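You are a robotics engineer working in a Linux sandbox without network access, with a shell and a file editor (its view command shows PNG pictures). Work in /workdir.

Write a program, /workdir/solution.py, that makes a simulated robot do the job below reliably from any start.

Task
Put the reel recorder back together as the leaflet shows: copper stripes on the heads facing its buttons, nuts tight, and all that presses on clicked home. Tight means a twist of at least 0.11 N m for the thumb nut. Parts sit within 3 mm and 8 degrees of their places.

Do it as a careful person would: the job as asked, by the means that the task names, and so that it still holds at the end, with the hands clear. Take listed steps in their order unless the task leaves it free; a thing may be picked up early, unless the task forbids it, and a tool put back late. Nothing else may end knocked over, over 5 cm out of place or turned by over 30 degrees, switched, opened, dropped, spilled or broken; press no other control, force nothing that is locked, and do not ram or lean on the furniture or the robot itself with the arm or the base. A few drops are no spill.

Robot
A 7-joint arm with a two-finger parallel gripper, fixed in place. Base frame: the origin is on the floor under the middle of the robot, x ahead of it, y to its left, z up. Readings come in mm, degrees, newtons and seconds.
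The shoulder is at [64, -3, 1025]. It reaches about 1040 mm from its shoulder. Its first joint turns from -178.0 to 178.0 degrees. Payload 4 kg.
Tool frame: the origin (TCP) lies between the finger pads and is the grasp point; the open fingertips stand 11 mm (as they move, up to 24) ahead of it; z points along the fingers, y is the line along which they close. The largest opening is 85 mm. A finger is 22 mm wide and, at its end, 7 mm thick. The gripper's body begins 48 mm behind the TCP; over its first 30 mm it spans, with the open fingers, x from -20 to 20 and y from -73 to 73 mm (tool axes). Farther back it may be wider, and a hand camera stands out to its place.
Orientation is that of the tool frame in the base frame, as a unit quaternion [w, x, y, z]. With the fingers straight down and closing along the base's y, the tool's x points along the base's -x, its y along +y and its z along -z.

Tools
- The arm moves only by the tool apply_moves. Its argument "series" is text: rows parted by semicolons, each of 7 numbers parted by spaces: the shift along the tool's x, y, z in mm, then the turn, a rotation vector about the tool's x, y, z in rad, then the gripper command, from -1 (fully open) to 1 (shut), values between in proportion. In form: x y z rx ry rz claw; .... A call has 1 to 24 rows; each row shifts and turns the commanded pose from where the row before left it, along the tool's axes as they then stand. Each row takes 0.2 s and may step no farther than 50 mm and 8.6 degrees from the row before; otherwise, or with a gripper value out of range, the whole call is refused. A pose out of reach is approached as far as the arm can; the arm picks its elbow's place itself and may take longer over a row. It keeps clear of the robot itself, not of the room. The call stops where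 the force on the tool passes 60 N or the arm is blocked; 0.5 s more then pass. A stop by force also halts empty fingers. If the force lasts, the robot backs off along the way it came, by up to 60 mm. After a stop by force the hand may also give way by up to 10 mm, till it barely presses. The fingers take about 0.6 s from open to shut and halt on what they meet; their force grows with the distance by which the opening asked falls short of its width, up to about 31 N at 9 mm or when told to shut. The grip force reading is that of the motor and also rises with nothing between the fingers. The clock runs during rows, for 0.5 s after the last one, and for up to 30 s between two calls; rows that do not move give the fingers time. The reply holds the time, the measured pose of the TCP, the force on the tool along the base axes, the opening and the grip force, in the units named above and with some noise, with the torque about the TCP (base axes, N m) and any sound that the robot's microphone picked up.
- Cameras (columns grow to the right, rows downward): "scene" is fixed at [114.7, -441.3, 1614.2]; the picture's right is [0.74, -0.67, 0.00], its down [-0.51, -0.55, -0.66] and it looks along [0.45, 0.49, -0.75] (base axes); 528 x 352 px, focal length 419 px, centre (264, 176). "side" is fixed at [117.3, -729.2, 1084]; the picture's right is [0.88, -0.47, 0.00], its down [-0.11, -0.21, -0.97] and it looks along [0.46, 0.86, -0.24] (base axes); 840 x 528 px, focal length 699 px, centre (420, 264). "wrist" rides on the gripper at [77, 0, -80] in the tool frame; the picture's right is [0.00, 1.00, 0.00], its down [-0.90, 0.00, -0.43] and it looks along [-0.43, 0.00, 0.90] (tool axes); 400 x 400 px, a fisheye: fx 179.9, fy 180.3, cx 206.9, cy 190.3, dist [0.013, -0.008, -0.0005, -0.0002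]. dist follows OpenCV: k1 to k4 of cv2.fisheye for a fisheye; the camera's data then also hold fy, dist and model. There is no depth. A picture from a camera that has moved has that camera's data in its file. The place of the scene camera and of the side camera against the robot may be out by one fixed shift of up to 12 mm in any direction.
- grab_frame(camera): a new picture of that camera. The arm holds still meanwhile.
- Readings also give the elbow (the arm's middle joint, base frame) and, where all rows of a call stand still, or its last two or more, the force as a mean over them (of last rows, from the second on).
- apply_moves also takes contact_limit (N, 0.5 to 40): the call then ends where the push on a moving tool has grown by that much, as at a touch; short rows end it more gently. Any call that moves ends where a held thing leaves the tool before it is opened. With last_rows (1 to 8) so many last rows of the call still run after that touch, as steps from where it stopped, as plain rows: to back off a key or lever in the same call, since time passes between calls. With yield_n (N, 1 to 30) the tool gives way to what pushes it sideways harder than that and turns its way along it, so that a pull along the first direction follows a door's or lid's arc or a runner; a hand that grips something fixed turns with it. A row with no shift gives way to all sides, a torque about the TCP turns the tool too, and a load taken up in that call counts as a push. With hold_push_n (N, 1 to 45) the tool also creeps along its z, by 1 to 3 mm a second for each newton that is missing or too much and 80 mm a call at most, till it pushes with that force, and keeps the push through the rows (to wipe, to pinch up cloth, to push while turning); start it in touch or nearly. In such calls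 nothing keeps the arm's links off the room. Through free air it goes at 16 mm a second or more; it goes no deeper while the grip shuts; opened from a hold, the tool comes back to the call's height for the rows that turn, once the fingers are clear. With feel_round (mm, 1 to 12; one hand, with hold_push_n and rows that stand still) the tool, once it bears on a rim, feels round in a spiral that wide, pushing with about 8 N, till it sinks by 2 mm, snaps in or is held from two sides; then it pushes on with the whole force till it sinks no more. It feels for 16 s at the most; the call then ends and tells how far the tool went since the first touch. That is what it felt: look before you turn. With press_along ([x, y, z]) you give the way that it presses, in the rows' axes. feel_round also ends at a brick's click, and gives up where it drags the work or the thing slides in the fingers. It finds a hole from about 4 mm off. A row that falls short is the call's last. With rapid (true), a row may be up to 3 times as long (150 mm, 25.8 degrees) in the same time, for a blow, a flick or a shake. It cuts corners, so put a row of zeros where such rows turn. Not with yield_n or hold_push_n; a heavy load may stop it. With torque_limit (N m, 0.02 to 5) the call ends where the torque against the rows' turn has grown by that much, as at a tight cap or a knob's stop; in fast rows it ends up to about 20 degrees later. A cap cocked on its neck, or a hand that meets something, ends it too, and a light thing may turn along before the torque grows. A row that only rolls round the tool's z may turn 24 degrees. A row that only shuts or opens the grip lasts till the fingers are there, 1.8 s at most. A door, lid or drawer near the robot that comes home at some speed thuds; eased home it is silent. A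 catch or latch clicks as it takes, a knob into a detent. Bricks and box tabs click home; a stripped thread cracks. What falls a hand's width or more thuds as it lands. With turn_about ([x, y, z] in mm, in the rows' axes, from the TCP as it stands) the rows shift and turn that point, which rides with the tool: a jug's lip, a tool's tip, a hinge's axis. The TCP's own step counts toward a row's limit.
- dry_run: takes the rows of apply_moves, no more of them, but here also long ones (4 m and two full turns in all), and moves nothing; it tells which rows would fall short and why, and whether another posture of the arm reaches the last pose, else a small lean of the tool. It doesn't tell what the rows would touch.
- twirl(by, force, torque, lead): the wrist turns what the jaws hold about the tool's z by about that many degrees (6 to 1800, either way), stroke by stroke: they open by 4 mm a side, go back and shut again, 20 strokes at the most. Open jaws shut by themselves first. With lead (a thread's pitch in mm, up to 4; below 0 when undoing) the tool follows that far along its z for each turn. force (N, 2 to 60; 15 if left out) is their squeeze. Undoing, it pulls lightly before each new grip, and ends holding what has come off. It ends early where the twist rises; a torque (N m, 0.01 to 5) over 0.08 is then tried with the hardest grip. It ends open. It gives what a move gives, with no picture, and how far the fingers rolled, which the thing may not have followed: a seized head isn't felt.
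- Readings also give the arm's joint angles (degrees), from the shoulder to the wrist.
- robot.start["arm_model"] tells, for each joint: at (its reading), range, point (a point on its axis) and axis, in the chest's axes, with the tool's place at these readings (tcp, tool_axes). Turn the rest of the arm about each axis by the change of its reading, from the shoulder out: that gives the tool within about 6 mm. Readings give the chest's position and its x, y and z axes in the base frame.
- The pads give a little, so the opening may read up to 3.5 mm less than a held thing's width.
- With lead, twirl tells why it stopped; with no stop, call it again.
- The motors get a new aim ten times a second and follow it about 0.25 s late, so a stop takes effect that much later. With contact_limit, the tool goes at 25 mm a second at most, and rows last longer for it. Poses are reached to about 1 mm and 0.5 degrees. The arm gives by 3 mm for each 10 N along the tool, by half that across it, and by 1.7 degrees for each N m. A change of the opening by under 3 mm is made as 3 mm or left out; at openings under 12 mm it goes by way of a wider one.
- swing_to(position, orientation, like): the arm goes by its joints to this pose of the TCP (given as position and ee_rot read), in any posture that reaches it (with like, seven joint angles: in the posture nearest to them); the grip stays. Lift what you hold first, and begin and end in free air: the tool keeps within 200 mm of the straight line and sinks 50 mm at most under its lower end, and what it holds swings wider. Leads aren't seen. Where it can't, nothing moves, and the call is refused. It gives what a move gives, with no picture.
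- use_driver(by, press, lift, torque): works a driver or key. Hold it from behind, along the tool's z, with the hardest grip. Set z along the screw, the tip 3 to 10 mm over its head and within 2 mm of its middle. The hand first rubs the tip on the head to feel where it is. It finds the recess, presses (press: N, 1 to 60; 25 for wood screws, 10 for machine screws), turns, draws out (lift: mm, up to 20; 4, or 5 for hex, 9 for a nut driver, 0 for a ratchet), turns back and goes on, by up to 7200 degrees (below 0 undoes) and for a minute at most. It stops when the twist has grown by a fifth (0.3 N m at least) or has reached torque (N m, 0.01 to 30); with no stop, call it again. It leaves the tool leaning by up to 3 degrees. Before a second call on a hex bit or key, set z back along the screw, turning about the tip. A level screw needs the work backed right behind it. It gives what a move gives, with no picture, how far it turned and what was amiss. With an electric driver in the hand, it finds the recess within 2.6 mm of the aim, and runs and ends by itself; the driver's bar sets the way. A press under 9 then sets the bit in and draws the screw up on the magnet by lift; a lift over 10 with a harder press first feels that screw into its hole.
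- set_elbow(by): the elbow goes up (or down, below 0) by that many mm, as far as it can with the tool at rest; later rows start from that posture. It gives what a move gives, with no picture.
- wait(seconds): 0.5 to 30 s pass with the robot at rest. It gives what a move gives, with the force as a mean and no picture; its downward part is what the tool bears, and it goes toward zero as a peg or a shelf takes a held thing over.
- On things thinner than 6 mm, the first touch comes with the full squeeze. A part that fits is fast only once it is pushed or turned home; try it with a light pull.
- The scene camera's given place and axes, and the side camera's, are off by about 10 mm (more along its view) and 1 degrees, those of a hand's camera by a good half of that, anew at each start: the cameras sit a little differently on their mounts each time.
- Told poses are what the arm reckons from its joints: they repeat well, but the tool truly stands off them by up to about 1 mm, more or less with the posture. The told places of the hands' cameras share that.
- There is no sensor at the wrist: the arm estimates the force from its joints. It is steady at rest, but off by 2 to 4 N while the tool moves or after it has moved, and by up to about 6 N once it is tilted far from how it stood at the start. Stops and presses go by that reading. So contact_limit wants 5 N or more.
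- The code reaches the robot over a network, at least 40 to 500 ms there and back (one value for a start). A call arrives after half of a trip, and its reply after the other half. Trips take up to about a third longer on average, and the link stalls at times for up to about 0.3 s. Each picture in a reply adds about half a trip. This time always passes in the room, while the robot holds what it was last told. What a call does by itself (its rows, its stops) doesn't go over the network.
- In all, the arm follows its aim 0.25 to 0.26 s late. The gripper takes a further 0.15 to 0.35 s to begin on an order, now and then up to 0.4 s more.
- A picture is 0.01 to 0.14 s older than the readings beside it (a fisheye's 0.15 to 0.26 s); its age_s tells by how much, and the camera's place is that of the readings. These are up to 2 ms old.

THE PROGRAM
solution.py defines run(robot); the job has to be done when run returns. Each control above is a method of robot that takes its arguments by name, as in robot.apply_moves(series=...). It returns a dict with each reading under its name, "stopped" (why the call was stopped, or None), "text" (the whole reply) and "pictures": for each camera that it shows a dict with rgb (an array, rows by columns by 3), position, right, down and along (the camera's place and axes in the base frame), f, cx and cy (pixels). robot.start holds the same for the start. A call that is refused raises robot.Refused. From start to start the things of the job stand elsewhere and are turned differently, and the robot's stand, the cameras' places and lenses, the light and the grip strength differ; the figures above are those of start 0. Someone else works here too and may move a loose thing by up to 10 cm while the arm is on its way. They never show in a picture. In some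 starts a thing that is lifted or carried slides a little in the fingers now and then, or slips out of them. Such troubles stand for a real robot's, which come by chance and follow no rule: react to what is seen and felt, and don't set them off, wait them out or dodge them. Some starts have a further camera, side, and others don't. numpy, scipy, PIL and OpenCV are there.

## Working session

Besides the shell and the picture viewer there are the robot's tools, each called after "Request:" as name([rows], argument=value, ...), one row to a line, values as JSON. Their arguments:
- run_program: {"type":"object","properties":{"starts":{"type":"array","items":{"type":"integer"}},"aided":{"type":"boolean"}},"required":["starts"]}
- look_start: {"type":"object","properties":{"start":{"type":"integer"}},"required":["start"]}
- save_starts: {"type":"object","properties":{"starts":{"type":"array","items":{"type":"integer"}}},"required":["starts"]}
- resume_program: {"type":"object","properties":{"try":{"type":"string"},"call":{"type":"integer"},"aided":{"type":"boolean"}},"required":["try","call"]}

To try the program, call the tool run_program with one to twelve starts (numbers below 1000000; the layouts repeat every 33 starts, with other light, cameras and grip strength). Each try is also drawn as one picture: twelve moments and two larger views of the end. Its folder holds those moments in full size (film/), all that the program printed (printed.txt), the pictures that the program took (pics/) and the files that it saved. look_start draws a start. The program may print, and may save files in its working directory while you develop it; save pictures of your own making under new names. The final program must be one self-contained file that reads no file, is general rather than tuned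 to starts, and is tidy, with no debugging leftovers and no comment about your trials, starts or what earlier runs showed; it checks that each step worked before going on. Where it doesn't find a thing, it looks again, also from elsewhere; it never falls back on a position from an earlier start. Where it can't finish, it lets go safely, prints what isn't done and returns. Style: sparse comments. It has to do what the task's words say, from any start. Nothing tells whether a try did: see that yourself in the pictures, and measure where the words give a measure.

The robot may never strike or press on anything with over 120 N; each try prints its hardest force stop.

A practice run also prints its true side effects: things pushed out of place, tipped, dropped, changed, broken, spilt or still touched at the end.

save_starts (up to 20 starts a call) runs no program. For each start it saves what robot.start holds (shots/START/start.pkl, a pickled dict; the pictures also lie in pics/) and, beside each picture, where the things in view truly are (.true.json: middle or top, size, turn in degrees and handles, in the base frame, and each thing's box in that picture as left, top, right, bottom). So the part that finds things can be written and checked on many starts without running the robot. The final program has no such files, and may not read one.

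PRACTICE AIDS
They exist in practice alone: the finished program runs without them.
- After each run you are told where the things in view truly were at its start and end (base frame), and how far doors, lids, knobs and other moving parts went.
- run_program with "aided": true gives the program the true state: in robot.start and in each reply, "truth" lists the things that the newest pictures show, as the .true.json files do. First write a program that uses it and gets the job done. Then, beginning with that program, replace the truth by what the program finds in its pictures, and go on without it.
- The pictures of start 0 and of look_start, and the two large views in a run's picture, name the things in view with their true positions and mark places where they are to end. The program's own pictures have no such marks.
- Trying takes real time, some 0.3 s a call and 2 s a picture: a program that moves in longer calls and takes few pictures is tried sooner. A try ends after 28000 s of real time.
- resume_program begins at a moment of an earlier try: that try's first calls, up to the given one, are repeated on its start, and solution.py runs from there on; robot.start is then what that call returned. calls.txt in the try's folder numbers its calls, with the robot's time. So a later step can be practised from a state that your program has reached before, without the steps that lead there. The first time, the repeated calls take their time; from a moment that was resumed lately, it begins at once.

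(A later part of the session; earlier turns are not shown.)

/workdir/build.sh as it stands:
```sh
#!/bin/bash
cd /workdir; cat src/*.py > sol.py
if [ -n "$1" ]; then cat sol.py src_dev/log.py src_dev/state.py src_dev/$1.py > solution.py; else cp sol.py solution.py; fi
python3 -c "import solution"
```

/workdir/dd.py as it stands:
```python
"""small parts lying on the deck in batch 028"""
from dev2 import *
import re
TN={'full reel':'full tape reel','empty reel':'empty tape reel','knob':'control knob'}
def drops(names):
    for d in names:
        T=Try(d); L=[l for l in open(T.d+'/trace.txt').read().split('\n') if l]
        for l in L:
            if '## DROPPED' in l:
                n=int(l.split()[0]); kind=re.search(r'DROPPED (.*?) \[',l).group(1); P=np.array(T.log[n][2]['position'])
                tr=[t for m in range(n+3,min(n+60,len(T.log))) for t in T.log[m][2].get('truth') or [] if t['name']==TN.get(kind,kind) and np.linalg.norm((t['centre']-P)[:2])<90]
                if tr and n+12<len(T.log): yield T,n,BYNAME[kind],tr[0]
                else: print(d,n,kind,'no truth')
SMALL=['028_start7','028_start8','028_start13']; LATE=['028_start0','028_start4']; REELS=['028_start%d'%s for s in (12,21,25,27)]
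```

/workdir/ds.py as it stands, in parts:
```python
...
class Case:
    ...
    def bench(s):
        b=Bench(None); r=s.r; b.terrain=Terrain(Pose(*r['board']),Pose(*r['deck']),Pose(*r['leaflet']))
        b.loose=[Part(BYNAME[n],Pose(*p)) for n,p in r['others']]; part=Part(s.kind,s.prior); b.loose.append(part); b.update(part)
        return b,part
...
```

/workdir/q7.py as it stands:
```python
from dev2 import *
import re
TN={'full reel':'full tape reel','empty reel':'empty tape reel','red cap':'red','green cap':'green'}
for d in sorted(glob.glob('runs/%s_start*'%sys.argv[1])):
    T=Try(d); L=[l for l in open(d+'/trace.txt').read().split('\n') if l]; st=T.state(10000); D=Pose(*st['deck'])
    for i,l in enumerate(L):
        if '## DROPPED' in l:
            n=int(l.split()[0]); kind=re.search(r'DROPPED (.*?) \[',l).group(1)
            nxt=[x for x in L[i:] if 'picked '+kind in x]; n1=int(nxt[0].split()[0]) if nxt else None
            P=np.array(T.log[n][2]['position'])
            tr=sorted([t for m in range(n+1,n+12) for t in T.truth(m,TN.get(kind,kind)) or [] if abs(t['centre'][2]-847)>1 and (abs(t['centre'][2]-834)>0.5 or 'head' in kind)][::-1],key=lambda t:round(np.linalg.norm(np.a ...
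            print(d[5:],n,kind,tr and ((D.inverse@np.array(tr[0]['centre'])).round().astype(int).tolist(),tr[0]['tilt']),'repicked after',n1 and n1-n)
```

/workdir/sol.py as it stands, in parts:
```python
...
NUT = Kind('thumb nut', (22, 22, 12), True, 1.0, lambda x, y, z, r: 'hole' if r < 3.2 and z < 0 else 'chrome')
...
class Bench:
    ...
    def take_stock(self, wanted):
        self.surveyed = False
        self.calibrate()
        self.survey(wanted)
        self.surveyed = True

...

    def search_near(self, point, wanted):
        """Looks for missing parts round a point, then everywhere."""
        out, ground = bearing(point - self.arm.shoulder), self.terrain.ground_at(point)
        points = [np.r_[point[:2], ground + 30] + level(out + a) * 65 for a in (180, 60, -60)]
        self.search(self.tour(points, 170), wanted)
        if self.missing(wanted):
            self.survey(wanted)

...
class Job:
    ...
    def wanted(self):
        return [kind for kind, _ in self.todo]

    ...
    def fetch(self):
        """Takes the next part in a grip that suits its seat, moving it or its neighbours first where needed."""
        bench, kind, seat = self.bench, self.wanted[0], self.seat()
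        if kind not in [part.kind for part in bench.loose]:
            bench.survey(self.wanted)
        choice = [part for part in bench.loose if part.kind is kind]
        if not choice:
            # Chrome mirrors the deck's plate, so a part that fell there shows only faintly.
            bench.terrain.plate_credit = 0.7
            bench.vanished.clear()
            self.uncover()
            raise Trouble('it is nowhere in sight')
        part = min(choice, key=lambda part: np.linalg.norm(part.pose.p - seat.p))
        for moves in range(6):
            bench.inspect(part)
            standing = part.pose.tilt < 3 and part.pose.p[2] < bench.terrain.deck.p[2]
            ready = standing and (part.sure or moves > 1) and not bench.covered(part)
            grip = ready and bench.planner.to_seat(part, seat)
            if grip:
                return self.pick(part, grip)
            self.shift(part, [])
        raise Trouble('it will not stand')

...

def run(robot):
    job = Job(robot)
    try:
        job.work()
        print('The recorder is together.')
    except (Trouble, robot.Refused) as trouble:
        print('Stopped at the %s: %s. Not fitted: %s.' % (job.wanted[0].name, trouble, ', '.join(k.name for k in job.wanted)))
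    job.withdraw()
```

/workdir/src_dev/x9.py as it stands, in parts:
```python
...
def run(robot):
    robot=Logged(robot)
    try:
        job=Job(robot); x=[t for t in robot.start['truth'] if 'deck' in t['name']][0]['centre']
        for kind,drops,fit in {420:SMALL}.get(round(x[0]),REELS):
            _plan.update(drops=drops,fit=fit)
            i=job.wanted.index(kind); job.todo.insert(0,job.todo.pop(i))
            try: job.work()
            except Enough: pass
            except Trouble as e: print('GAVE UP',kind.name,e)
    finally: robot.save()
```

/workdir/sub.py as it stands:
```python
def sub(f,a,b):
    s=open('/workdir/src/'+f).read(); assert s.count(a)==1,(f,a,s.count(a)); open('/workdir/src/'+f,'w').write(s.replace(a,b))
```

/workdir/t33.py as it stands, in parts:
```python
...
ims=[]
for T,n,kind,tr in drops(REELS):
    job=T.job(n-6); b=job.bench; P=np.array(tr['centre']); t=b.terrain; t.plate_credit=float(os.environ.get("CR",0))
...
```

```bash
cd /workdir && sed -i 's/\bREELS\b/PLAN_R/g' src_dev/x9.py src_dev/x8.py && sed -i 's/\bREELS=/REELRUNS=/' dd.py && sed -i 's/drops(REELS)/drops(REELRUNS)/' t3?.py; for s in 7 8 13; do cp -r runs/030_start$s keep/; done; sed -n '/DROPPED play/,$p' runs/030_start7/trace.txt | grep -v "unwind\|== fetch" | head -64 | cut -c1-110; grep -n "60 N\|force passed\|passed" runs/030_start13/calls_full.txt | cut -c1-260 | head
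```

```text
103 ## DROPPED play head [-72. -73.]
103 !! fit Lost it slipped out of the fingers
113 search 3 views; missing ['play head'] min match 0.94
148 search 10 views; missing ['reel table'] min match 0.94
206 search 25 views; missing ['reel table'] min match 0.94
211   refit 1 play head p[418.1 574.4 749.9] tilt 90 yaw 0 m 1.53 ?
216   refit 2 play head p[418.7 573.7 748.9] tilt 90 yaw 101 m 1.52 ?
220   refit 3 play head p[418.5 573.3 748.9] tilt 90 yaw -91 m 1.49 ?
224   refit 4 play head p[418.7 573.4 748.9] tilt 90 yaw 90 m 1.55 ?
228   refit 5 play head p[418.6 573.5 748.9] tilt 90 yaw -1 m 1.55 ?
228 !! fetch Trouble a reel keeper was taken for a play head
267 search 10 views; missing [] min match 0.93
273   refit 1 play head p[ 427.2 -151.   758.9] tilt 0 yaw 86 m 0.71 ?
278   refit 2 play head p[ 426.8 -157.1  758.9] tilt 0 yaw 93 m 0.65 ?
284   refit 3 play head p[ 429.4 -138.8  758.9] tilt 0 yaw 99 m 0.65 ?
289   refit 4 play head p[ 432.4 -134.4  758.9] tilt 0 yaw 69 m 0.86 ?
293   refit 5 play head p[ 431.8 -135.7  758.9] tilt 0 yaw 72 m 0.76 ?
296   refit 6 play head p[ 430.5 -136.3  762.7] tilt 33 yaw 58 m 0.53 ?
296 !! pick Trouble the play head lies otherwise than it seemed
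296 !! fetch Trouble the play head lies otherwise than it seemed
298   refit 6 play head p[ 430.4 -133.   758.9] tilt 90 yaw 0 m 0.56 ?
301   refit 6 play head p[ 435.6 -127.5  758.9] tilt 0 yaw 70 m 0.96 ?
305   refit 6 play head p[ 436.4 -124.2  763.5] tilt 52 yaw 92 m 0.67 ?
311 !! refit Lost the play head is no longer where it lay
311 !! refit Lost the play head is no longer where it lay
311 !! fetch Lost the play head is no longer where it lay
352 calibrated [ 2.7 -2.7 -2.2  0.7 -0.1 -0.6 -0.5  0.5 -1.4 -0.1] [419.6 100.1 824. ] -90.21
389 search 10 views; missing [] min match 0.93
395   refit 1 play head p[ 437.3 -123.2  759. ] tilt 0 yaw 57 m 1.20 ?
402   refit 2 play head p[ 431.4 -137.7  759. ] tilt 0 yaw 74 m 1.05 ?
405   refit 3 play head p[ 429.1 -146.4  759. ] tilt 0 yaw 84 m 1.08 ?
408   refit 4 play head p[ 429.7 -142.4  759. ] tilt 0 yaw 76 m 0.99 ?
413   refit 5 play head p[ 432.6 -133.9  759. ] tilt 0 yaw 69 m 1.17 ?
417   refit 6 play head p[ 433.2 -132.   759. ] tilt 0 yaw 68 m 1.14 ?
422 !! pick Trouble the grip on the play head failed
422 !! fetch Trouble the grip on the play head failed
425   refit 1 play head p[ 436.1 -126.1  759. ] tilt 0 yaw 65 m 1.03 ?
429   refit 2 play head p[ 430.6 -140.5  759. ] tilt 0 yaw 69 m 1.27 ?
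432   refit 3 play head p[ 429.2 -146.3  759. ] tilt 0 yaw 85 m 1.17 ?
436   refit 4 play head p[ 428.8 -147.7  759. ] tilt 0 yaw 81 m 1.06 ?
440   refit 5 play head p[ 433.3 -132.6  759. ] tilt 0 yaw 69 m 1.21 ?
444   refit 6 play head p[ 431.6 -136.4  759. ] tilt 0 yaw 70 m 1.04 ?
449 !! pick Trouble the grip on the play head failed
449 !! fetch Trouble the grip on the play head failed
487 search 10 views; missing [] min match 0.98
493   refit 1 play head p[ 434.2 -128.9  759. ] tilt 0 yaw 68 m 1.11 ?
498   refit 2 play head p[ 429.8 -146.5  759. ] tilt 0 yaw 76 m 1.31 ?
502   refit 3 play head p[ 429.1 -150.8  759. ] tilt 0 yaw 87 m 1.26 ?
507   refit 4 play head p[ 429.1 -148.3  759. ] tilt 0 yaw 78 m 1.13 ?
511   refit 5 play head p[ 433.4 -133.6  759. ] tilt 0 yaw 66 m 1.08 ?
515   refit 6 play head p[ 435.5 -127.7  759. ] tilt 0 yaw 57 m 0.83 ?
520 !! pick Trouble the grip on the play head failed
520 !! fetch Trouble the grip on the play head failed
523   refit 1 play head p[ 438.5 -122.   759. ] tilt 0 yaw 56 m 1.17 ?
529   refit 2 play head p[ 432.4 -136.1  759. ] tilt 0 yaw 74 m 1.10 ?
532   refit 3 play head p[ 430.5 -141.2  759. ] tilt 0 yaw 77 m 1.18 ?
536   refit 4 play head p[ 426.8 -144.6  758. ] tilt 90 yaw 30 m 0.60 ?
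541   refit 5 play head p[ 429.2 -145.4  759. ] tilt 90 yaw 70 m 0.89 ?
541 !! fetch Trouble a thumb nut was taken for a play head
586 search 10 views; missing ['reel table'] min match 1.08
644 search 24 views; missing ['reel table'] min match 1.08
648   refit 1 play head p[419.  573.1 750. ] tilt 90 yaw 0 m 1.76 ?
653   refit 2 play head p[418.2 573.2 750. ] tilt 90 yaw 0 m 1.70 ?
659   refit 3 play head p[418.4 573.5 749. ] tilt 90 yaw 4 m 1.61 ?
935:935 apply_moves {'series': 4, 'contact_limit': 15} t 1535.5 p [487.2, -308.8, 788.5] F [3.5, -0.8, 1.6] w 0.0 j [-28, 39, 13, 111, -49, 14, 53]  stopped in row 1: the force on the tool passed its limit at 60 N (the readings are from after the stop); the c 
```

```bash
cd /workdir && rm -rf keep/030_* && cat > e7.py <<'E'
from sub import sub
sub('h_job.py',"""        points = [np.r_[point[:2], ground + 30]""","""        if ground > self.terrain.board.p[2]:
            self.suspect_deck()
        points = [np.r_[point[:2], ground + 30]""")
sub('h_job.py',"""    def search_near(""",'''    def suspect_deck(self):
        """Chrome mirrors the deck's plate, so a part that may have fallen there gets the benefit of the doubt."""
        self.terrain.plate_credit = 0.7

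    def search_near(''')
sub('i_job.py',"""            # Chrome mirrors the deck's plate, so a part that fell there shows only faintly.
            bench.terrain.plate_credit = 0.7
""","""            bench.suspect_deck()
""")
s=open('src_dev/x9.py').read()
s=s.replace("""        for kind,drops,fit in""","""        b=job.bench; b.take_stock(job.wanted)
        for p in sorted([p for p in b.loose if p.kind is NUT],key=lambda p:-p.pose.tilt)[:2]:
            b.loose.remove(p); b.stands.append(p); job.todo.pop(job.wanted.index(NUT))
        for kind,drops,fit in""")
s=s.replace("def run(robot):","import builtins\ndef print(*a,**k):\n    if 'file' in k or 'again' not in str(a[0]): builtins.print(*a,**k)\ndef run(robot):")
open('src_dev/x9.py','w').write(s)
E
python3 e7.py && ./build.sh x9 && python3 - <<'E'
import ast
names=lambda f:{t.id for n in ast.parse(open(f).read()).body if isinstance(n,ast.Assign) for x in n.targets for t in ast.walk(x) if isinstance(t,ast.Name) and isinstance(t.ctx,ast.Store)}|{n.name for n in ast.parse(open(f).read()).body if isinstance(n,(ast.FunctionDef,ast.ClassDef))}
print([names('sol.py')&names('src_dev/%s.py'%f) for f in ('log','state','x9','full')])
E
```

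```text
[set(), set(), {'run', 'ATTEMPTS'}, {'run'}]
```

Request:
run_program(starts=[7,13,12,21,16,24,3], aided=true)

```text
start 7: the program ran to its end; ended at 760 s after 488 calls; force stops 0; side effects: none; picture: runs/031_start7/film.png
truly, at the start (base frame, mm): reel recorder deck middle [420.0, 100.0, 804.0], turned -90.0 degrees; reel table middle [537.0, 535.0, 754.0], turned -139.0 degrees; full tape reel middle [485.0, 355.0, 767.0], turned -90.0 degrees; guide roller middle [276.0, 174.0, 755.0], turned 157.0 degrees; reel table middle [468.0, -109.0, 754.0], turned 90.0 degrees; empty tape reel middle [485.0, -155.0, 767.0], turned -90.0 degrees; guide roller middle [390.0, -350.0, 755.0], turned -149.0 degrees; pinch roller middle [270.0, -90.0, 755.0], turned 84.0 degrees; reel keeper middle [418.0, 574.0, 750.0], turned 47.0 degrees; control knob middle [235.0, 400.0, 757.0], turned 87.0 degrees; reel keeper middle [391.0, -311.0, 759.0], turned -15.0 degrees; control knob middle [199.0, 353.0, 753.0], turned -171.0 degrees; thumb nut middle [247.0, 545.0, 755.0], turned 55.0 degrees; thumb nut middle [271.0, -321.0, 755.0], turned 55.0 degrees; thumb nut middle [223.0, -144.0, 755.0], turned -98.0 degrees; erase head middle [227.0, 153.0, 759.0], turned 59.0 degrees
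truly, at the end (base frame, mm): reel recorder deck middle [420.0, 100.0, 804.0], turned -90.0 degrees; reel table middle [537.0, 535.0, 754.0], turned -139.0 degrees; full tape reel middle [485.0, 355.0, 767.0], turned -90.0 degrees; guide roller middle [276.0, 174.0, 755.0], turned 157.0 degrees; reel table middle [468.0, -109.0, 754.0], turned 90.0 degrees; empty tape reel middle [485.0, -155.0, 767.0], turned -90.0 degrees; guide roller middle [390.0, -350.0, 755.0], turned -149.0 degrees; pinch roller middle [270.0, -90.0, 755.0], turned 84.0 degrees; reel keeper middle [418.0, 574.0, 750.0], turned 47.0 degrees; control knob middle [235.0, 400.0, 757.0], turned 87.0 degrees; reel keeper middle [391.0, -311.0, 759.0], turned -15.0 degrees; control knob middle [325.0, 218.0, 833.0], turned -99.0 degrees; thumb nut middle [247.0, 545.0, 755.0], turned 55.0 degrees; thumb nut middle [271.0, -321.0, 755.0], turned 55.0 degrees; thumb nut middle [465.0, -287.0, 755.0], turned 160.0 degrees; erase head middle [227.0, 153.0, 759.0], turned 59.0 degrees
real 932 s, in calls 659 s

start 13: the program ran to its end; ended at 605 s after 409 calls; force stops 0; side effects: none; picture: runs/031_start13/film.png
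truly, at the start (base frame, mm): reel recorder deck middle [420.0, 0.0, 804.0], turned -90.0 degrees; reel table middle [472.0, 368.0, 754.0], turned 83.0 degrees; full tape reel middle [485.0, 255.0, 767.0], turned -90.0 degrees; guide roller middle [194.0, 203.0, 748.0], turned 96.0 degrees; reel table middle [537.0, -423.0, 754.0], turned 45.0 degrees; empty tape reel middle [485.0, -255.0, 767.0], turned -90.0 degrees; guide roller middle [266.0, -403.0, 755.0], turned -93.0 degrees; pinch roller middle [200.0, -215.0, 751.0], turned -165.0 degrees; reel keeper middle [400.0, 357.0, 759.0], turned -169.0 degrees; control knob middle [292.0, 413.0, 757.0], turned 106.0 degrees; reel keeper middle [305.0, -425.0, 759.0], turned -65.0 degrees; control knob middle [215.0, 286.0, 757.0], turned 66.0 degrees; thumb nut middle [222.0, 432.0, 755.0], turned -83.0 degrees; thumb nut middle [276.0, -326.0, 755.0], turned -95.0 degrees; thumb nut middle [396.0, -294.0, 755.0], turned 87.0 degrees; erase head middle [357.0, 180.0, 759.0], turned 130.0 degrees
truly, at the end (base frame, mm): reel recorder deck middle [420.0, 0.0, 804.0], turned -90.0 degrees; reel table middle [472.0, 368.0, 754.0], turned 83.0 degrees; full tape reel middle [485.0, 255.0, 767.0], turned -90.0 degrees; guide roller middle [194.0, 203.0, 748.0], turned 96.0 degrees; reel table middle [537.0, -423.0, 754.0], turned 45.0 degrees; empty tape reel middle [485.0, -255.0, 767.0], turned -90.0 degrees; guide roller middle [266.0, -403.0, 755.0], turned -93.0 degrees; pinch roller middle [200.0, -215.0, 751.0], turned -165.0 degrees; reel keeper middle [400.0, 357.0, 759.0], turned -169.0 degrees; control knob middle [292.0, 413.0, 757.0], turned 106.0 degrees; reel keeper middle [305.0, -425.0,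 759.0], turned -65.0 degrees; control knob middle [325.0, 118.0, 833.0], turned 52.0 degrees; thumb nut middle [222.0, 432.0, 755.0], turned -83.0 degrees; thumb nut middle [321.0, -316.0, 755.0], turned -40.0 degrees; thumb nut middle [396.0, -294.0, 755.0], turned 87.0 degrees; erase head middle [357.0, 180.0, 759.0], turned 130.0 degrees
real 817 s, in calls 542 s

start 12: the program ran to its end; ended at 647 s after 444 calls; force stops 0; side effects: none; picture: runs/031_start12/film.png
truly, at the start (base frame, mm): reel recorder deck middle [520.0, 150.0, 804.0], turned -90.0 degrees; reel table middle [656.0, 568.0, 754.0], turned -49.0 degrees; full tape reel middle [585.0, 405.0, 767.0], turned -90.0 degrees; guide roller middle [495.0, 539.0, 755.0], turned -9.0 degrees; reel table middle [632.0, -209.0, 754.0], turned 77.0 degrees; empty tape reel middle [585.0, -105.0, 767.0], turned -90.0 degrees; guide roller middle [335.0, 12.0, 755.0], turned 92.0 degrees; pinch roller middle [375.0, -238.0, 755.0], turned -132.0 degrees; reel keeper middle [451.0, 626.0, 750.0], turned 0.0 degrees; control knob middle [333.0, 184.0, 757.0], turned 96.0 degrees; reel keeper middle [441.0, -290.0, 759.0], turned 47.0 degrees; control knob middle [315.0, 369.0, 757.0], turned 152.0 degrees; thumb nut middle [414.0, 565.0, 755.0], turned 93.0 degrees; thumb nut middle [514.0, -199.0, 755.0], turned 178.0 degrees; thumb nut middle [370.0, 123.0, 755.0], turned 44.0 degrees; erase head middle [317.0, 589.0, 759.0], turned -123.0 degrees
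truly, at the end (base frame, mm): reel recorder deck middle [520.0, 150.0, 804.0], turned -90.0 degrees; reel table middle [565.0, 219.0, 829.0], turned -83.0 degrees; full tape reel middle [565.0, 220.0, 840.0], turned -87.0 degrees; guide roller middle [495.0, 539.0, 755.0], turned -9.0 degrees; reel table middle [565.0, 80.0, 829.0], turned 113.0 degrees; empty tape reel middle [565.0, 80.0, 840.0], turned -89.0 degrees; guide roller middle [335.0, 12.0, 755.0], turned 92.0 degrees; pinch roller middle [375.0, -238.0, 755.0], turned -132.0 degrees; reel keeper middle [451.0, 626.0, 750.0], turned 0.0 degrees; control knob middle [333.0, 184.0, 757.0], turned 96.0 degrees; reel keeper middle [441.0, -290.0, 759.0], turned 47.0 degrees; control knob middle [315.0, 369.0, 757.0], turned 152.0 degrees; thumb nut middle [414.0, 565.0, 755.0], turned 93.0 degrees; thumb nut middle [514.0, -199.0, 755.0], turned 178.0 degrees; thumb nut middle [370.0, 123.0, 755.0], turned 44.0 degrees; erase head middle [317.0, 589.0, 759.0], turned -123.0 degrees
real 771 s, in calls 547 s

start 21: the program ran to its end; ended at 677 s after 440 calls; force stops 0; side effects: none; picture: runs/031_start21/film.png
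truly, at the start (base frame, mm): reel recorder deck middle [520.0, 100.0, 804.0], turned -90.0 degrees; reel table middle [710.0, 562.0, 745.0], turned -128.0 degrees; full tape reel middle [585.0, 355.0, 767.0], turned -90.0 degrees; guide roller middle [318.0, 156.0, 755.0], turned 138.0 degrees; reel table middle [685.0, -159.0, 750.0], turned 5.0 degrees; empty tape reel middle [585.0, -155.0, 767.0], turned -90.0 degrees; guide roller middle [482.0, -80.0, 755.0], turned -105.0 degrees; pinch roller middle [362.0, 177.0, 755.0], turned 84.0 degrees; reel keeper middle [426.0, 480.0, 759.0], turned -172.0 degrees; control knob middle [505.0, 466.0, 757.0], turned 24.0 degrees; reel keeper middle [354.0, -32.0, 759.0], turned 35.0 degrees; control knob middle [509.0, 553.0, 757.0], turned -96.0 degrees; thumb nut middle [342.0, 416.0, 755.0], turned -2.0 degrees; thumb nut middle [367.0, -178.0, 755.0], turned 128.0 degrees; thumb nut middle [496.0, -274.0, 755.0], turned 176.0 degrees; erase head middle [368.0, 458.0, 759.0], turned 119.0 degrees
truly, at the end (base frame, mm): reel recorder deck middle [520.0, 100.0, 804.0], turned -90.0 degrees; reel table middle [565.0, 29.0, 829.0], turned -162.0 degrees; full tape reel middle [565.0, 170.0, 840.0], turned -89.0 degrees; guide roller middle [318.0, 156.0, 755.0], turned 138.0 degrees; reel table middle [565.0, 170.0, 829.0], turned 43.0 degrees; empty tape reel middle [565.0, 30.0, 840.0], turned -91.0 degrees; guide roller middle [482.0, -80.0, 755.0], turned -105.0 degrees; pinch roller middle [362.0, 177.0, 755.0], turned 84.0 degrees; reel keeper middle [426.0, 480.0, 759.0], turned -172.0 degrees; control knob middle [505.0, 466.0, 757.0], turned 24.0 degrees; reel keeper middle [354.0, -32.0, 759.0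], turned 35.0 degrees; control knob middle [509.0, 553.0, 757.0], turned -96.0 degrees; thumb nut middle [342.0, 416.0, 755.0], turned -1.0 degrees; thumb nut middle [367.0, -178.0, 755.0], turned 128.0 degrees; thumb nut middle [496.0, -274.0, 755.0], turned 176.0 degrees; erase head middle [368.0, 458.0, 759.0], turned 119.0 degrees
real 821 s, in calls 568 s

start 16: the program ran to its end; ended at 1106 s after 608 calls; force stops 0; side effects: none; picture: runs/031_start16/film.png
truly, at the start (base frame, mm): reel recorder deck middle [478.0, 98.0, 804.0], turned 92.0 degrees; reel table middle [673.0, 502.0, 753.0], turned -142.0 degrees; full tape reel middle [585.0, 355.0, 767.0], turned -90.0 degrees; guide roller middle [493.0, 330.0, 755.0], turned 151.0 degrees; reel table middle [669.0, -293.0, 754.0], turned 85.0 degrees; empty tape reel middle [585.0, -155.0, 767.0], turned -90.0 degrees; guide roller middle [439.0, -208.0, 755.0], turned -41.0 degrees; pinch roller middle [361.0, -244.0, 755.0], turned -29.0 degrees; reel keeper middle [298.0, 384.0, 750.0], turned -87.0 degrees; control knob middle [317.0, 343.0, 757.0], turned 3.0 degrees; reel keeper middle [521.0, -320.0, 759.0], turned -29.0 degrees; control knob middle [439.0, 555.0, 757.0], turned -113.0 degrees; thumb nut middle [422.0, 507.0, 755.0], turned 54.0 degrees; thumb nut middle [322.0, -137.0, 755.0], turned -174.0 degrees; thumb nut middle [366.0, -196.0, 755.0], turned 156.0 degrees; erase head middle [424.0, 367.0, 759.0], turned 31.0 degrees
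truly, at the end (base frame, mm): reel recorder deck middle [478.0, 98.0, 804.0], turned 92.0 degrees; reel table middle [430.0, 166.0, 829.0], turned -156.0 degrees; full tape reel middle [435.0, 26.0, 840.0], turned -75.0 degrees; guide roller middle [493.0, 330.0, 755.0], turned 151.0 degrees; reel table middle [436.0, 26.0, 829.0], turned 111.0 degrees; empty tape reel middle [431.0, 166.0, 840.0], turned -93.0 degrees; guide roller middle [439.0, -208.0, 755.0], turned -41.0 degrees; pinch roller middle [361.0, -244.0, 755.0], turned -29.0 degrees; reel keeper middle [298.0, 384.0, 750.0], turned -87.0 degrees; control knob middle [317.0, 343.0, 757.0], turned 3.0 degrees; reel keeper middle [521.0, -320.0, 759.0], turned -29.0 degrees; control knob middle [439.0, 555.0, 757.0], turned -113.0 degrees; thumb nut middle [422.0, 507.0, 755.0], turned 54.0 degrees; thumb nut middle [322.0, -137.0, 755.0], turned -174.0 degrees; thumb nut middle [366.0, -196.0, 755.0], turned 156.0 degrees; erase head middle [424.0, 367.0, 759.0], turned 31.0 degrees
real 1177 s, in calls 847 s

start 24: the program ran to its end; ended at 2365 s after 1378 calls; force stops 0; side effects: none; picture: runs/031_start24/film.png
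truly, at the start (base frame, mm): reel recorder deck middle [400.0, -269.0, 804.0], turned -136.0 degrees; reel table middle [790.0, 8.0, 751.0], turned 43.0 degrees; full tape reel middle [628.0, -137.0, 767.0], turned -136.0 degrees; guide roller middle [475.0, 59.0, 755.0], turned 93.0 degrees; reel table middle [148.0, -685.0, 751.0], turned -15.0 degrees; empty tape reel middle [263.0, -494.0, 767.0], turned -136.0 degrees; guide roller middle [25.0, -532.0, 755.0], turned 155.0 degrees; pinch roller middle [228.0, -172.0, 755.0], turned -120.0 degrees; reel keeper middle [477.0, -74.0, 759.0], turned -100.0 degrees; control knob middle [369.0, -24.0, 757.0], turned -6.0 degrees; reel keeper middle [198.0, -344.0, 759.0], turned -48.0 degrees; control knob middle [506.0, 92.0, 757.0], turned 110.0 degrees; thumb nut middle [630.0, 187.0, 746.0], turned 34.0 degrees; thumb nut middle [179.0, -263.0, 755.0], turned -88.0 degrees; thumb nut middle [-3.0, -511.0, 755.0], turned 42.0 degrees; erase head middle [470.0, -20.0, 759.0], turned 45.0 degrees
truly, at the end (base frame, mm): reel recorder deck middle [400.0, -269.0, 804.0], turned -136.0 degrees; reel table middle [481.0, -253.0, 829.0], turned -31.0 degrees; full tape reel middle [244.0, -347.0, 806.0], turned -111.0 degrees; guide roller middle [475.0, 59.0, 755.0], turned 93.0 degrees; reel table middle [382.0, -350.0, 829.0], turned 31.0 degrees; empty tape reel middle [382.0, -350.0, 840.0], turned -139.0 degrees; guide roller middle [25.0, -532.0, 755.0], turned 155.0 degrees; pinch roller middle [228.0, -172.0, 755.0], turned -120.0 degrees; reel keeper middle [477.0, -74.0, 759.0], turned -100.0 degrees; control knob middle [369.0, -24.0, 757.0], turned -6.0 degrees; reel keeper middle [190.0, -350.0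, 759.0], turned -45.0 degrees; control knob middle [506.0, 92.0, 757.0], turned 110.0 degrees; thumb nut middle [630.0, 187.0, 746.0], turned 34.0 degrees; thumb nut middle [179.0, -263.0, 755.0], turned -88.0 degrees; thumb nut middle [-3.0, -511.0, 755.0], turned 42.0 degrees; erase head middle [469.0, -20.0, 759.0], turned 45.0 degrees
GAVE UP full reel it is nowhere in sight
real 2407 s, in calls 1567 s

start 3: the program ran to its end; ended at 606 s after 445 calls; force stops 0; side effects: none; picture: runs/031_start3/film.png
truly, at the start (base frame, mm): reel recorder deck middle [478.0, 115.0, 804.0], turned -90.0 degrees; reel table middle [629.0, 545.0, 754.0], turned 156.0 degrees; full tape reel middle [543.0, 370.0, 767.0], turned -90.0 degrees; guide roller middle [283.0, 418.0, 755.0], turned 41.0 degrees; reel table middle [607.0, -202.0, 754.0], turned -147.0 degrees; empty tape reel middle [544.0, -140.0, 767.0], turned -90.0 degrees; guide roller middle [246.0, -20.0, 746.0], turned 123.0 degrees; pinch roller middle [370.0, -234.0, 755.0], turned -76.0 degrees; reel keeper middle [370.0, 547.0, 759.0], turned -30.0 degrees; control knob middle [294.0, 477.0, 757.0], turned 94.0 degrees; reel keeper middle [366.0, -193.0, 759.0], turned 153.0 degrees; control knob middle [391.0, 296.0, 757.0], turned -126.0 degrees; thumb nut middle [446.0, 344.0, 755.0], turned -95.0 degrees; thumb nut middle [473.0, -332.0, 755.0], turned -14.0 degrees; thumb nut middle [333.0, 124.0, 755.0], turned -47.0 degrees; erase head middle [437.0, 510.0, 759.0], turned -179.0 degrees
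truly, at the end (base frame, mm): reel recorder deck middle [478.0, 115.0, 804.0], turned -90.0 degrees; reel table middle [523.0, 185.0, 829.0], turned 139.0 degrees; full tape reel middle [524.0, 185.0, 840.0], turned -94.0 degrees; guide roller middle [283.0, 418.0, 755.0], turned 41.0 degrees; reel table middle [524.0, 45.0, 829.0], turned -127.0 degrees; empty tape reel middle [524.0, 45.0, 840.0], turned -83.0 degrees; guide roller middle [246.0, -20.0, 746.0], turned 123.0 degrees; pinch roller middle [370.0, -234.0, 755.0], turned -76.0 degrees; reel keeper middle [370.0, 547.0, 759.0], turned -30.0 degrees; control knob middle [294.0, 477.0, 757.0], turned 94.0 degrees; reel keeper middle [366.0, -193.0, 759.0], turned 153.0 degrees; control knob middle [391.0, 296.0, 757.0], turned -126.0 degrees; thumb nut middle [446.0, 344.0, 755.0], turned -95.0 degrees; thumb nut middle [473.0, -332.0, 755.0], turned -14.0 degrees; thumb nut middle [333.0, 124.0, 755.0], turned -47.0 degrees; erase head middle [437.0, 510.0, 759.0], turned -179.0 degrees
real 799 s, in calls 541 s
```

```bash
cd /workdir && cp -r runs/031_start24 runs/031_start16 keep/; python3 -W ignore q7.py 031 | cut -c10-100 | tr '\n' ';'; echo; sed -n '/DROPPED full/,$p' runs/031_start24/trace.txt | grep -v "unwind\|== fetch\|!! refit\|!! pick" | head -50 | cut -c1-100
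```

```text
12 173 full reel ([-170, 70, -20], 53) repicked after 32;12 235 full reel ([-32, 50, 15], 8) repicked after 32;12 315 empty reel ([179, 24, -23], 49) repicked after 48;12 385 empty reel ([99, 57, 16], 10) repicked after 29;13 101 play head [] repicked after 32;13 187 thumb nut ([57, -85, 6], 0) repicked after 32;13 261 thumb nut ([77, -68, 6], 0) repicked after 28;13 347 knob ([-124, -79, 8], 0) repicked after 35;16 194 full reel [] repicked after 33;16 250 full reel ([27, 14, 25], 18) repicked after 33;16 330 empty reel ([-61, -6, 29], 15) repicked after 76;16 428 empty reel ([-43, 25, 28], 0) repicked after 29;21 189 full reel ([-94, 88, 11], 12) repicked after 29;21 240 full reel ([-175, 17, -23], 51) repicked after 30;21 315 empty reel ([174, 21, -22], 51) repicked after 47;21 384 empty reel ([-175, -41, -23], 50) repicked after 26;24 194 full reel ([-174, 69, -23], 52) repicked after 27;24 245 full reel ([164, -39, -13], 90) repicked after None;24 1163 empty reel ([111, 57, 13], 11) repicked after 134;24 1319 empty reel ([83, 12, 30], 24) repicked after 29;3 206 full reel [] repicked after 30;3 259 full reel ([-102, 33, 14], 11) repicked after 29;3 335 empty reel ([94, 17, 29], 22) repicked after 29;3 387 empty reel ([191, 28, -29], 41) repicked after 27;7 102 play head [] repicked after 32;7 213 thumb nut ([54, -90, 6], 0) repicked after 31;7 288 thumb nut ([100, -71, 6], 0) repicked after 29;7 386 knob ([-183, -119, -63], 85) repicked after 37;
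194 ## DROPPED full reel [-133.   70.]
194 !! fit Lost it slipped out of the fingers
201 search 3 views; missing [] min match 1.03
205   refit 1 full reel p[ 572.4 -197.5  801.7] tilt 50 yaw 61 m 2.09
210   refit 2 full reel p[ 572.9 -196.7  801.1] tilt 52 yaw 57 m 1.79
213   refit 3 full reel p[ 572.3 -196.8  801.2] tilt 52 yaw 60 m 1.76
217   refit 4 full reel p[ 572.7 -196.9  801.5] tilt 52 yaw 63 m 1.93
221 picked full reel p[ 572.7 -196.9  801.5] tilt 52 yaw 63 m 1.93 w 58.1 held [ 0.  0. 17.] pitch 1
230 put down at [ 105. -462.  773.]
233   refit 1 full reel p[ 106.2 -467.   755.6] tilt 0 yaw -3 m 2.03
236   refit 2 full reel p[ 106.1 -467.2  755.6] tilt 0 yaw -2 m 2.21
240 picked full reel p[ 106.1 -467.2  755.6] tilt 0 yaw -2 m 2.21 w 58.1 held [ 0.   0.  14.8] pitch
245 ## DROPPED full reel [156.   4.]
245 !! fit Lost it slipped out of the fingers
254 search 2 views; missing [] min match 0.31
259   refit 1 full reel p[ 282.  -388.7  824.2] tilt 77 yaw 126 m 0.24
263   refit 2 full reel p[ 255.  -369.5  859.2] tilt 84 yaw 171 m 0.77
268 !! fetch Lost the full reel is no longer where it lay
276 search 2 views; missing [] min match 1.03
279   refit 1 full reel p[ 222.8 -358.2  867.5] tilt 80 yaw 151 m 1.42 ?
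284   refit 2 full reel p[ 247.4 -358.2  812. ] tilt 81 yaw -77 m 0.36
288   refit 3 full reel p[ 255.6 -354.5  811.9] tilt 90 yaw 134 m 1.23
307   refit 1 full reel p[ 249.7 -347.9  811.9] tilt 90 yaw 136 m 1.82
312 !! fetch Lost the full reel is no longer where it lay
351 calibrated [ 5.5 -2.7  0.3  0.   0.8  0.2 -0.2  1.3 -0.8 -0.2] [ 400.4 -268.9  824.4] -136.11
387 search 10 views; missing ['full reel'] min match 0.97
434 search 23 views; missing ['full reel'] min match 0.97
470 search 10 views; missing ['full reel'] min match 1.18
520 search 25 views; missing ['full reel'] min match 1.18
524   refit 1 empty reel p[ 264.1 -493.7  767.4] tilt 0 yaw -135 m 2.34
528   refit 2 empty reel p[ 264.  -493.4  767.4] tilt 0 yaw -138 m 2.32
532 picked empty reel p[ 264.  -493.4  767.4] tilt 0 yaw -138 m 2.32 w 45.9 held [ 0.  0. 18.] pitch
540 put down at [ 140. -501.  774.]
540 !! fetch Lost it may have lain under the empty reel
549 search 3 views; missing ['full reel'] min match 1.18
586 search 10 views; missing ['full reel'] min match 1.17
636 search 23 views; missing ['full reel'] min match 1.17
671 search 10 views; missing ['full reel'] min match 1.01
721 search 24 views; missing ['full reel'] min match 1.01
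721 !! fetch Trouble it is nowhere in sight
758 search 10 views; missing ['full reel'] min match 1.22
806 search 23 views; missing ['full reel'] min match 1.22
841 search 10 views; missing ['full reel'] min match 0.96
893 search 24 views; missing ['full reel'] min match 0.96
893 !! fetch Trouble it is nowhere in sight
929 search 10 views; missing ['full reel'] min match 0.89
976 search 23 views; missing ['full reel'] min match 0.89
976 !! fetch Trouble it is nowhere in sight
1010 search 10 views; missing ['full reel'] min match 0.95
1060 search 24 views; missing ['full reel'] min match 0.95
```

```bash
cd /workdir; awk 'length>120 {print FILENAME":"FNR": "$0}' src/*.py | cut -c5-
```

```text
b_view.py:95:                         outline(RED_SQUARE, 3, (0, -0.6, -0.4), 'lrb'), outline(GREEN_SQUARE, 3, (-0.6, 0, -0.4), 'lrb'),
b_view.py:96:                         outline(BLACK_SEAT, 3, (-0.3, -0.4, -0.3), 'rfb'), outline(GREY_SEAT, 3, (-0.5, -0.5, 0), 'lfb')])
f_seeing.py:40:         light = np.r_[np.median(deviation[plain, :2], 0), np.percentile(deviation[plain, 2], 60)] if plain.mean() > 0.05 else 0
f_seeing.py:91:         return (np.maximum(facing, 0) * (odds[..., 1] + lit * (odds[..., 0] - odds[..., 1]))).sum(1) * area * self.weight
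f_seeing.py:149:     """Of the poses with one outline, the one that the marks speak for: its evidence, its lead over the next, the pose."""
f_seeing.py:203:         score, pose = climb(valuer(lean, lift, 260), places, turns, np.array([2.5, 2.5, 0, lean / 2, lean / 2, 20]), 6, rng)
f_seeing.py:272:         peaks += [(heat[top], top, points[top]) for top in map(tuple, np.argwhere((heat == heats[kind]) & (heat > 0.3)))]
g_grasp.py:58:     """Ways to hold a part at this pitch and set it down, standing if that can be: cost, place in the hand, pitch at the end."""
g_grasp.py:127:         if kind is NUT and not all(self.terrain.tool_gap(seat @ flat(0, 0, 0, yaw) @ held.inverse, width + 8, 1) > 0.7 for yaw in yaws):
g_grasp.py:175:                 base = 0.025 * lean + 4 * askew + self.strain(tool) + 2 * (width > 70) + awkwardness(kind, heading, pitch)
g_grasp.py:204:         ways = sorted([level(bearing(out) + side) for side in (90, -90)], key=lambda way: way @ (self.arm.shoulder - part.pose.p))
g_grasp.py:206:             if any(abs(terrain.gap(cloud + unit(out) * 3 + way * travel * share, 1)) > 3 for share in (0.3, 0.6, 1, 1.4)):
g_grasp.py:212:                 poses = [start.shifted(way * by + UP * lift) for lift in (0, 30) for by in np.linspace(0, travel + RUN_UP, 5)]
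h_job.py:6: WIDER_SURVEY = [(-480, -20), (-330, -40), (-380, 260), (-170, -120), (0, -130), (170, -120), (330, -40), (480, -20), (380, 260)]
h_job.py:28:             deck, _, agree = fit_outline(views, spot_deck(views, board), DECK_EDGES, [6, 4, 2], free_height=not self.terrain)
h_job.py:137:         mirages = [part for part, again in combinations(self.vanished, 2) if np.linalg.norm(part.pose.p - again.pose.p) < 10]
h_job.py:178:                 doubted |= part.pose.tilt > 1 or part.match < 1.2 or self.terrain.uneven(part.pose.p, part.kind.radius + 3)
h_job.py:192:         fits = {kind: fit_part(kind, glimpses, self.terrain, part.pose.p, 5, 600) for kind in {other.kind for other in doubles}}
i_job.py:136:         if angle(before.R[:, 2], part.pose.R[:, 2]) > 12 or bench.terrain.tool_gap(grip.on(part), grip.opening, 1) < -1.5:
i_job.py:190:         goal = planner.put_down(part.kind, grip.held, grip.width, grip.pitch, planner.clearings(arm.pose.p, part.kind.radius))
i_job.py:317:         print('Stopped at the %s: %s. Not fitted: %s.' % (job.wanted[0].name, trouble, ', '.join(k.name for k in job.wanted)))
```

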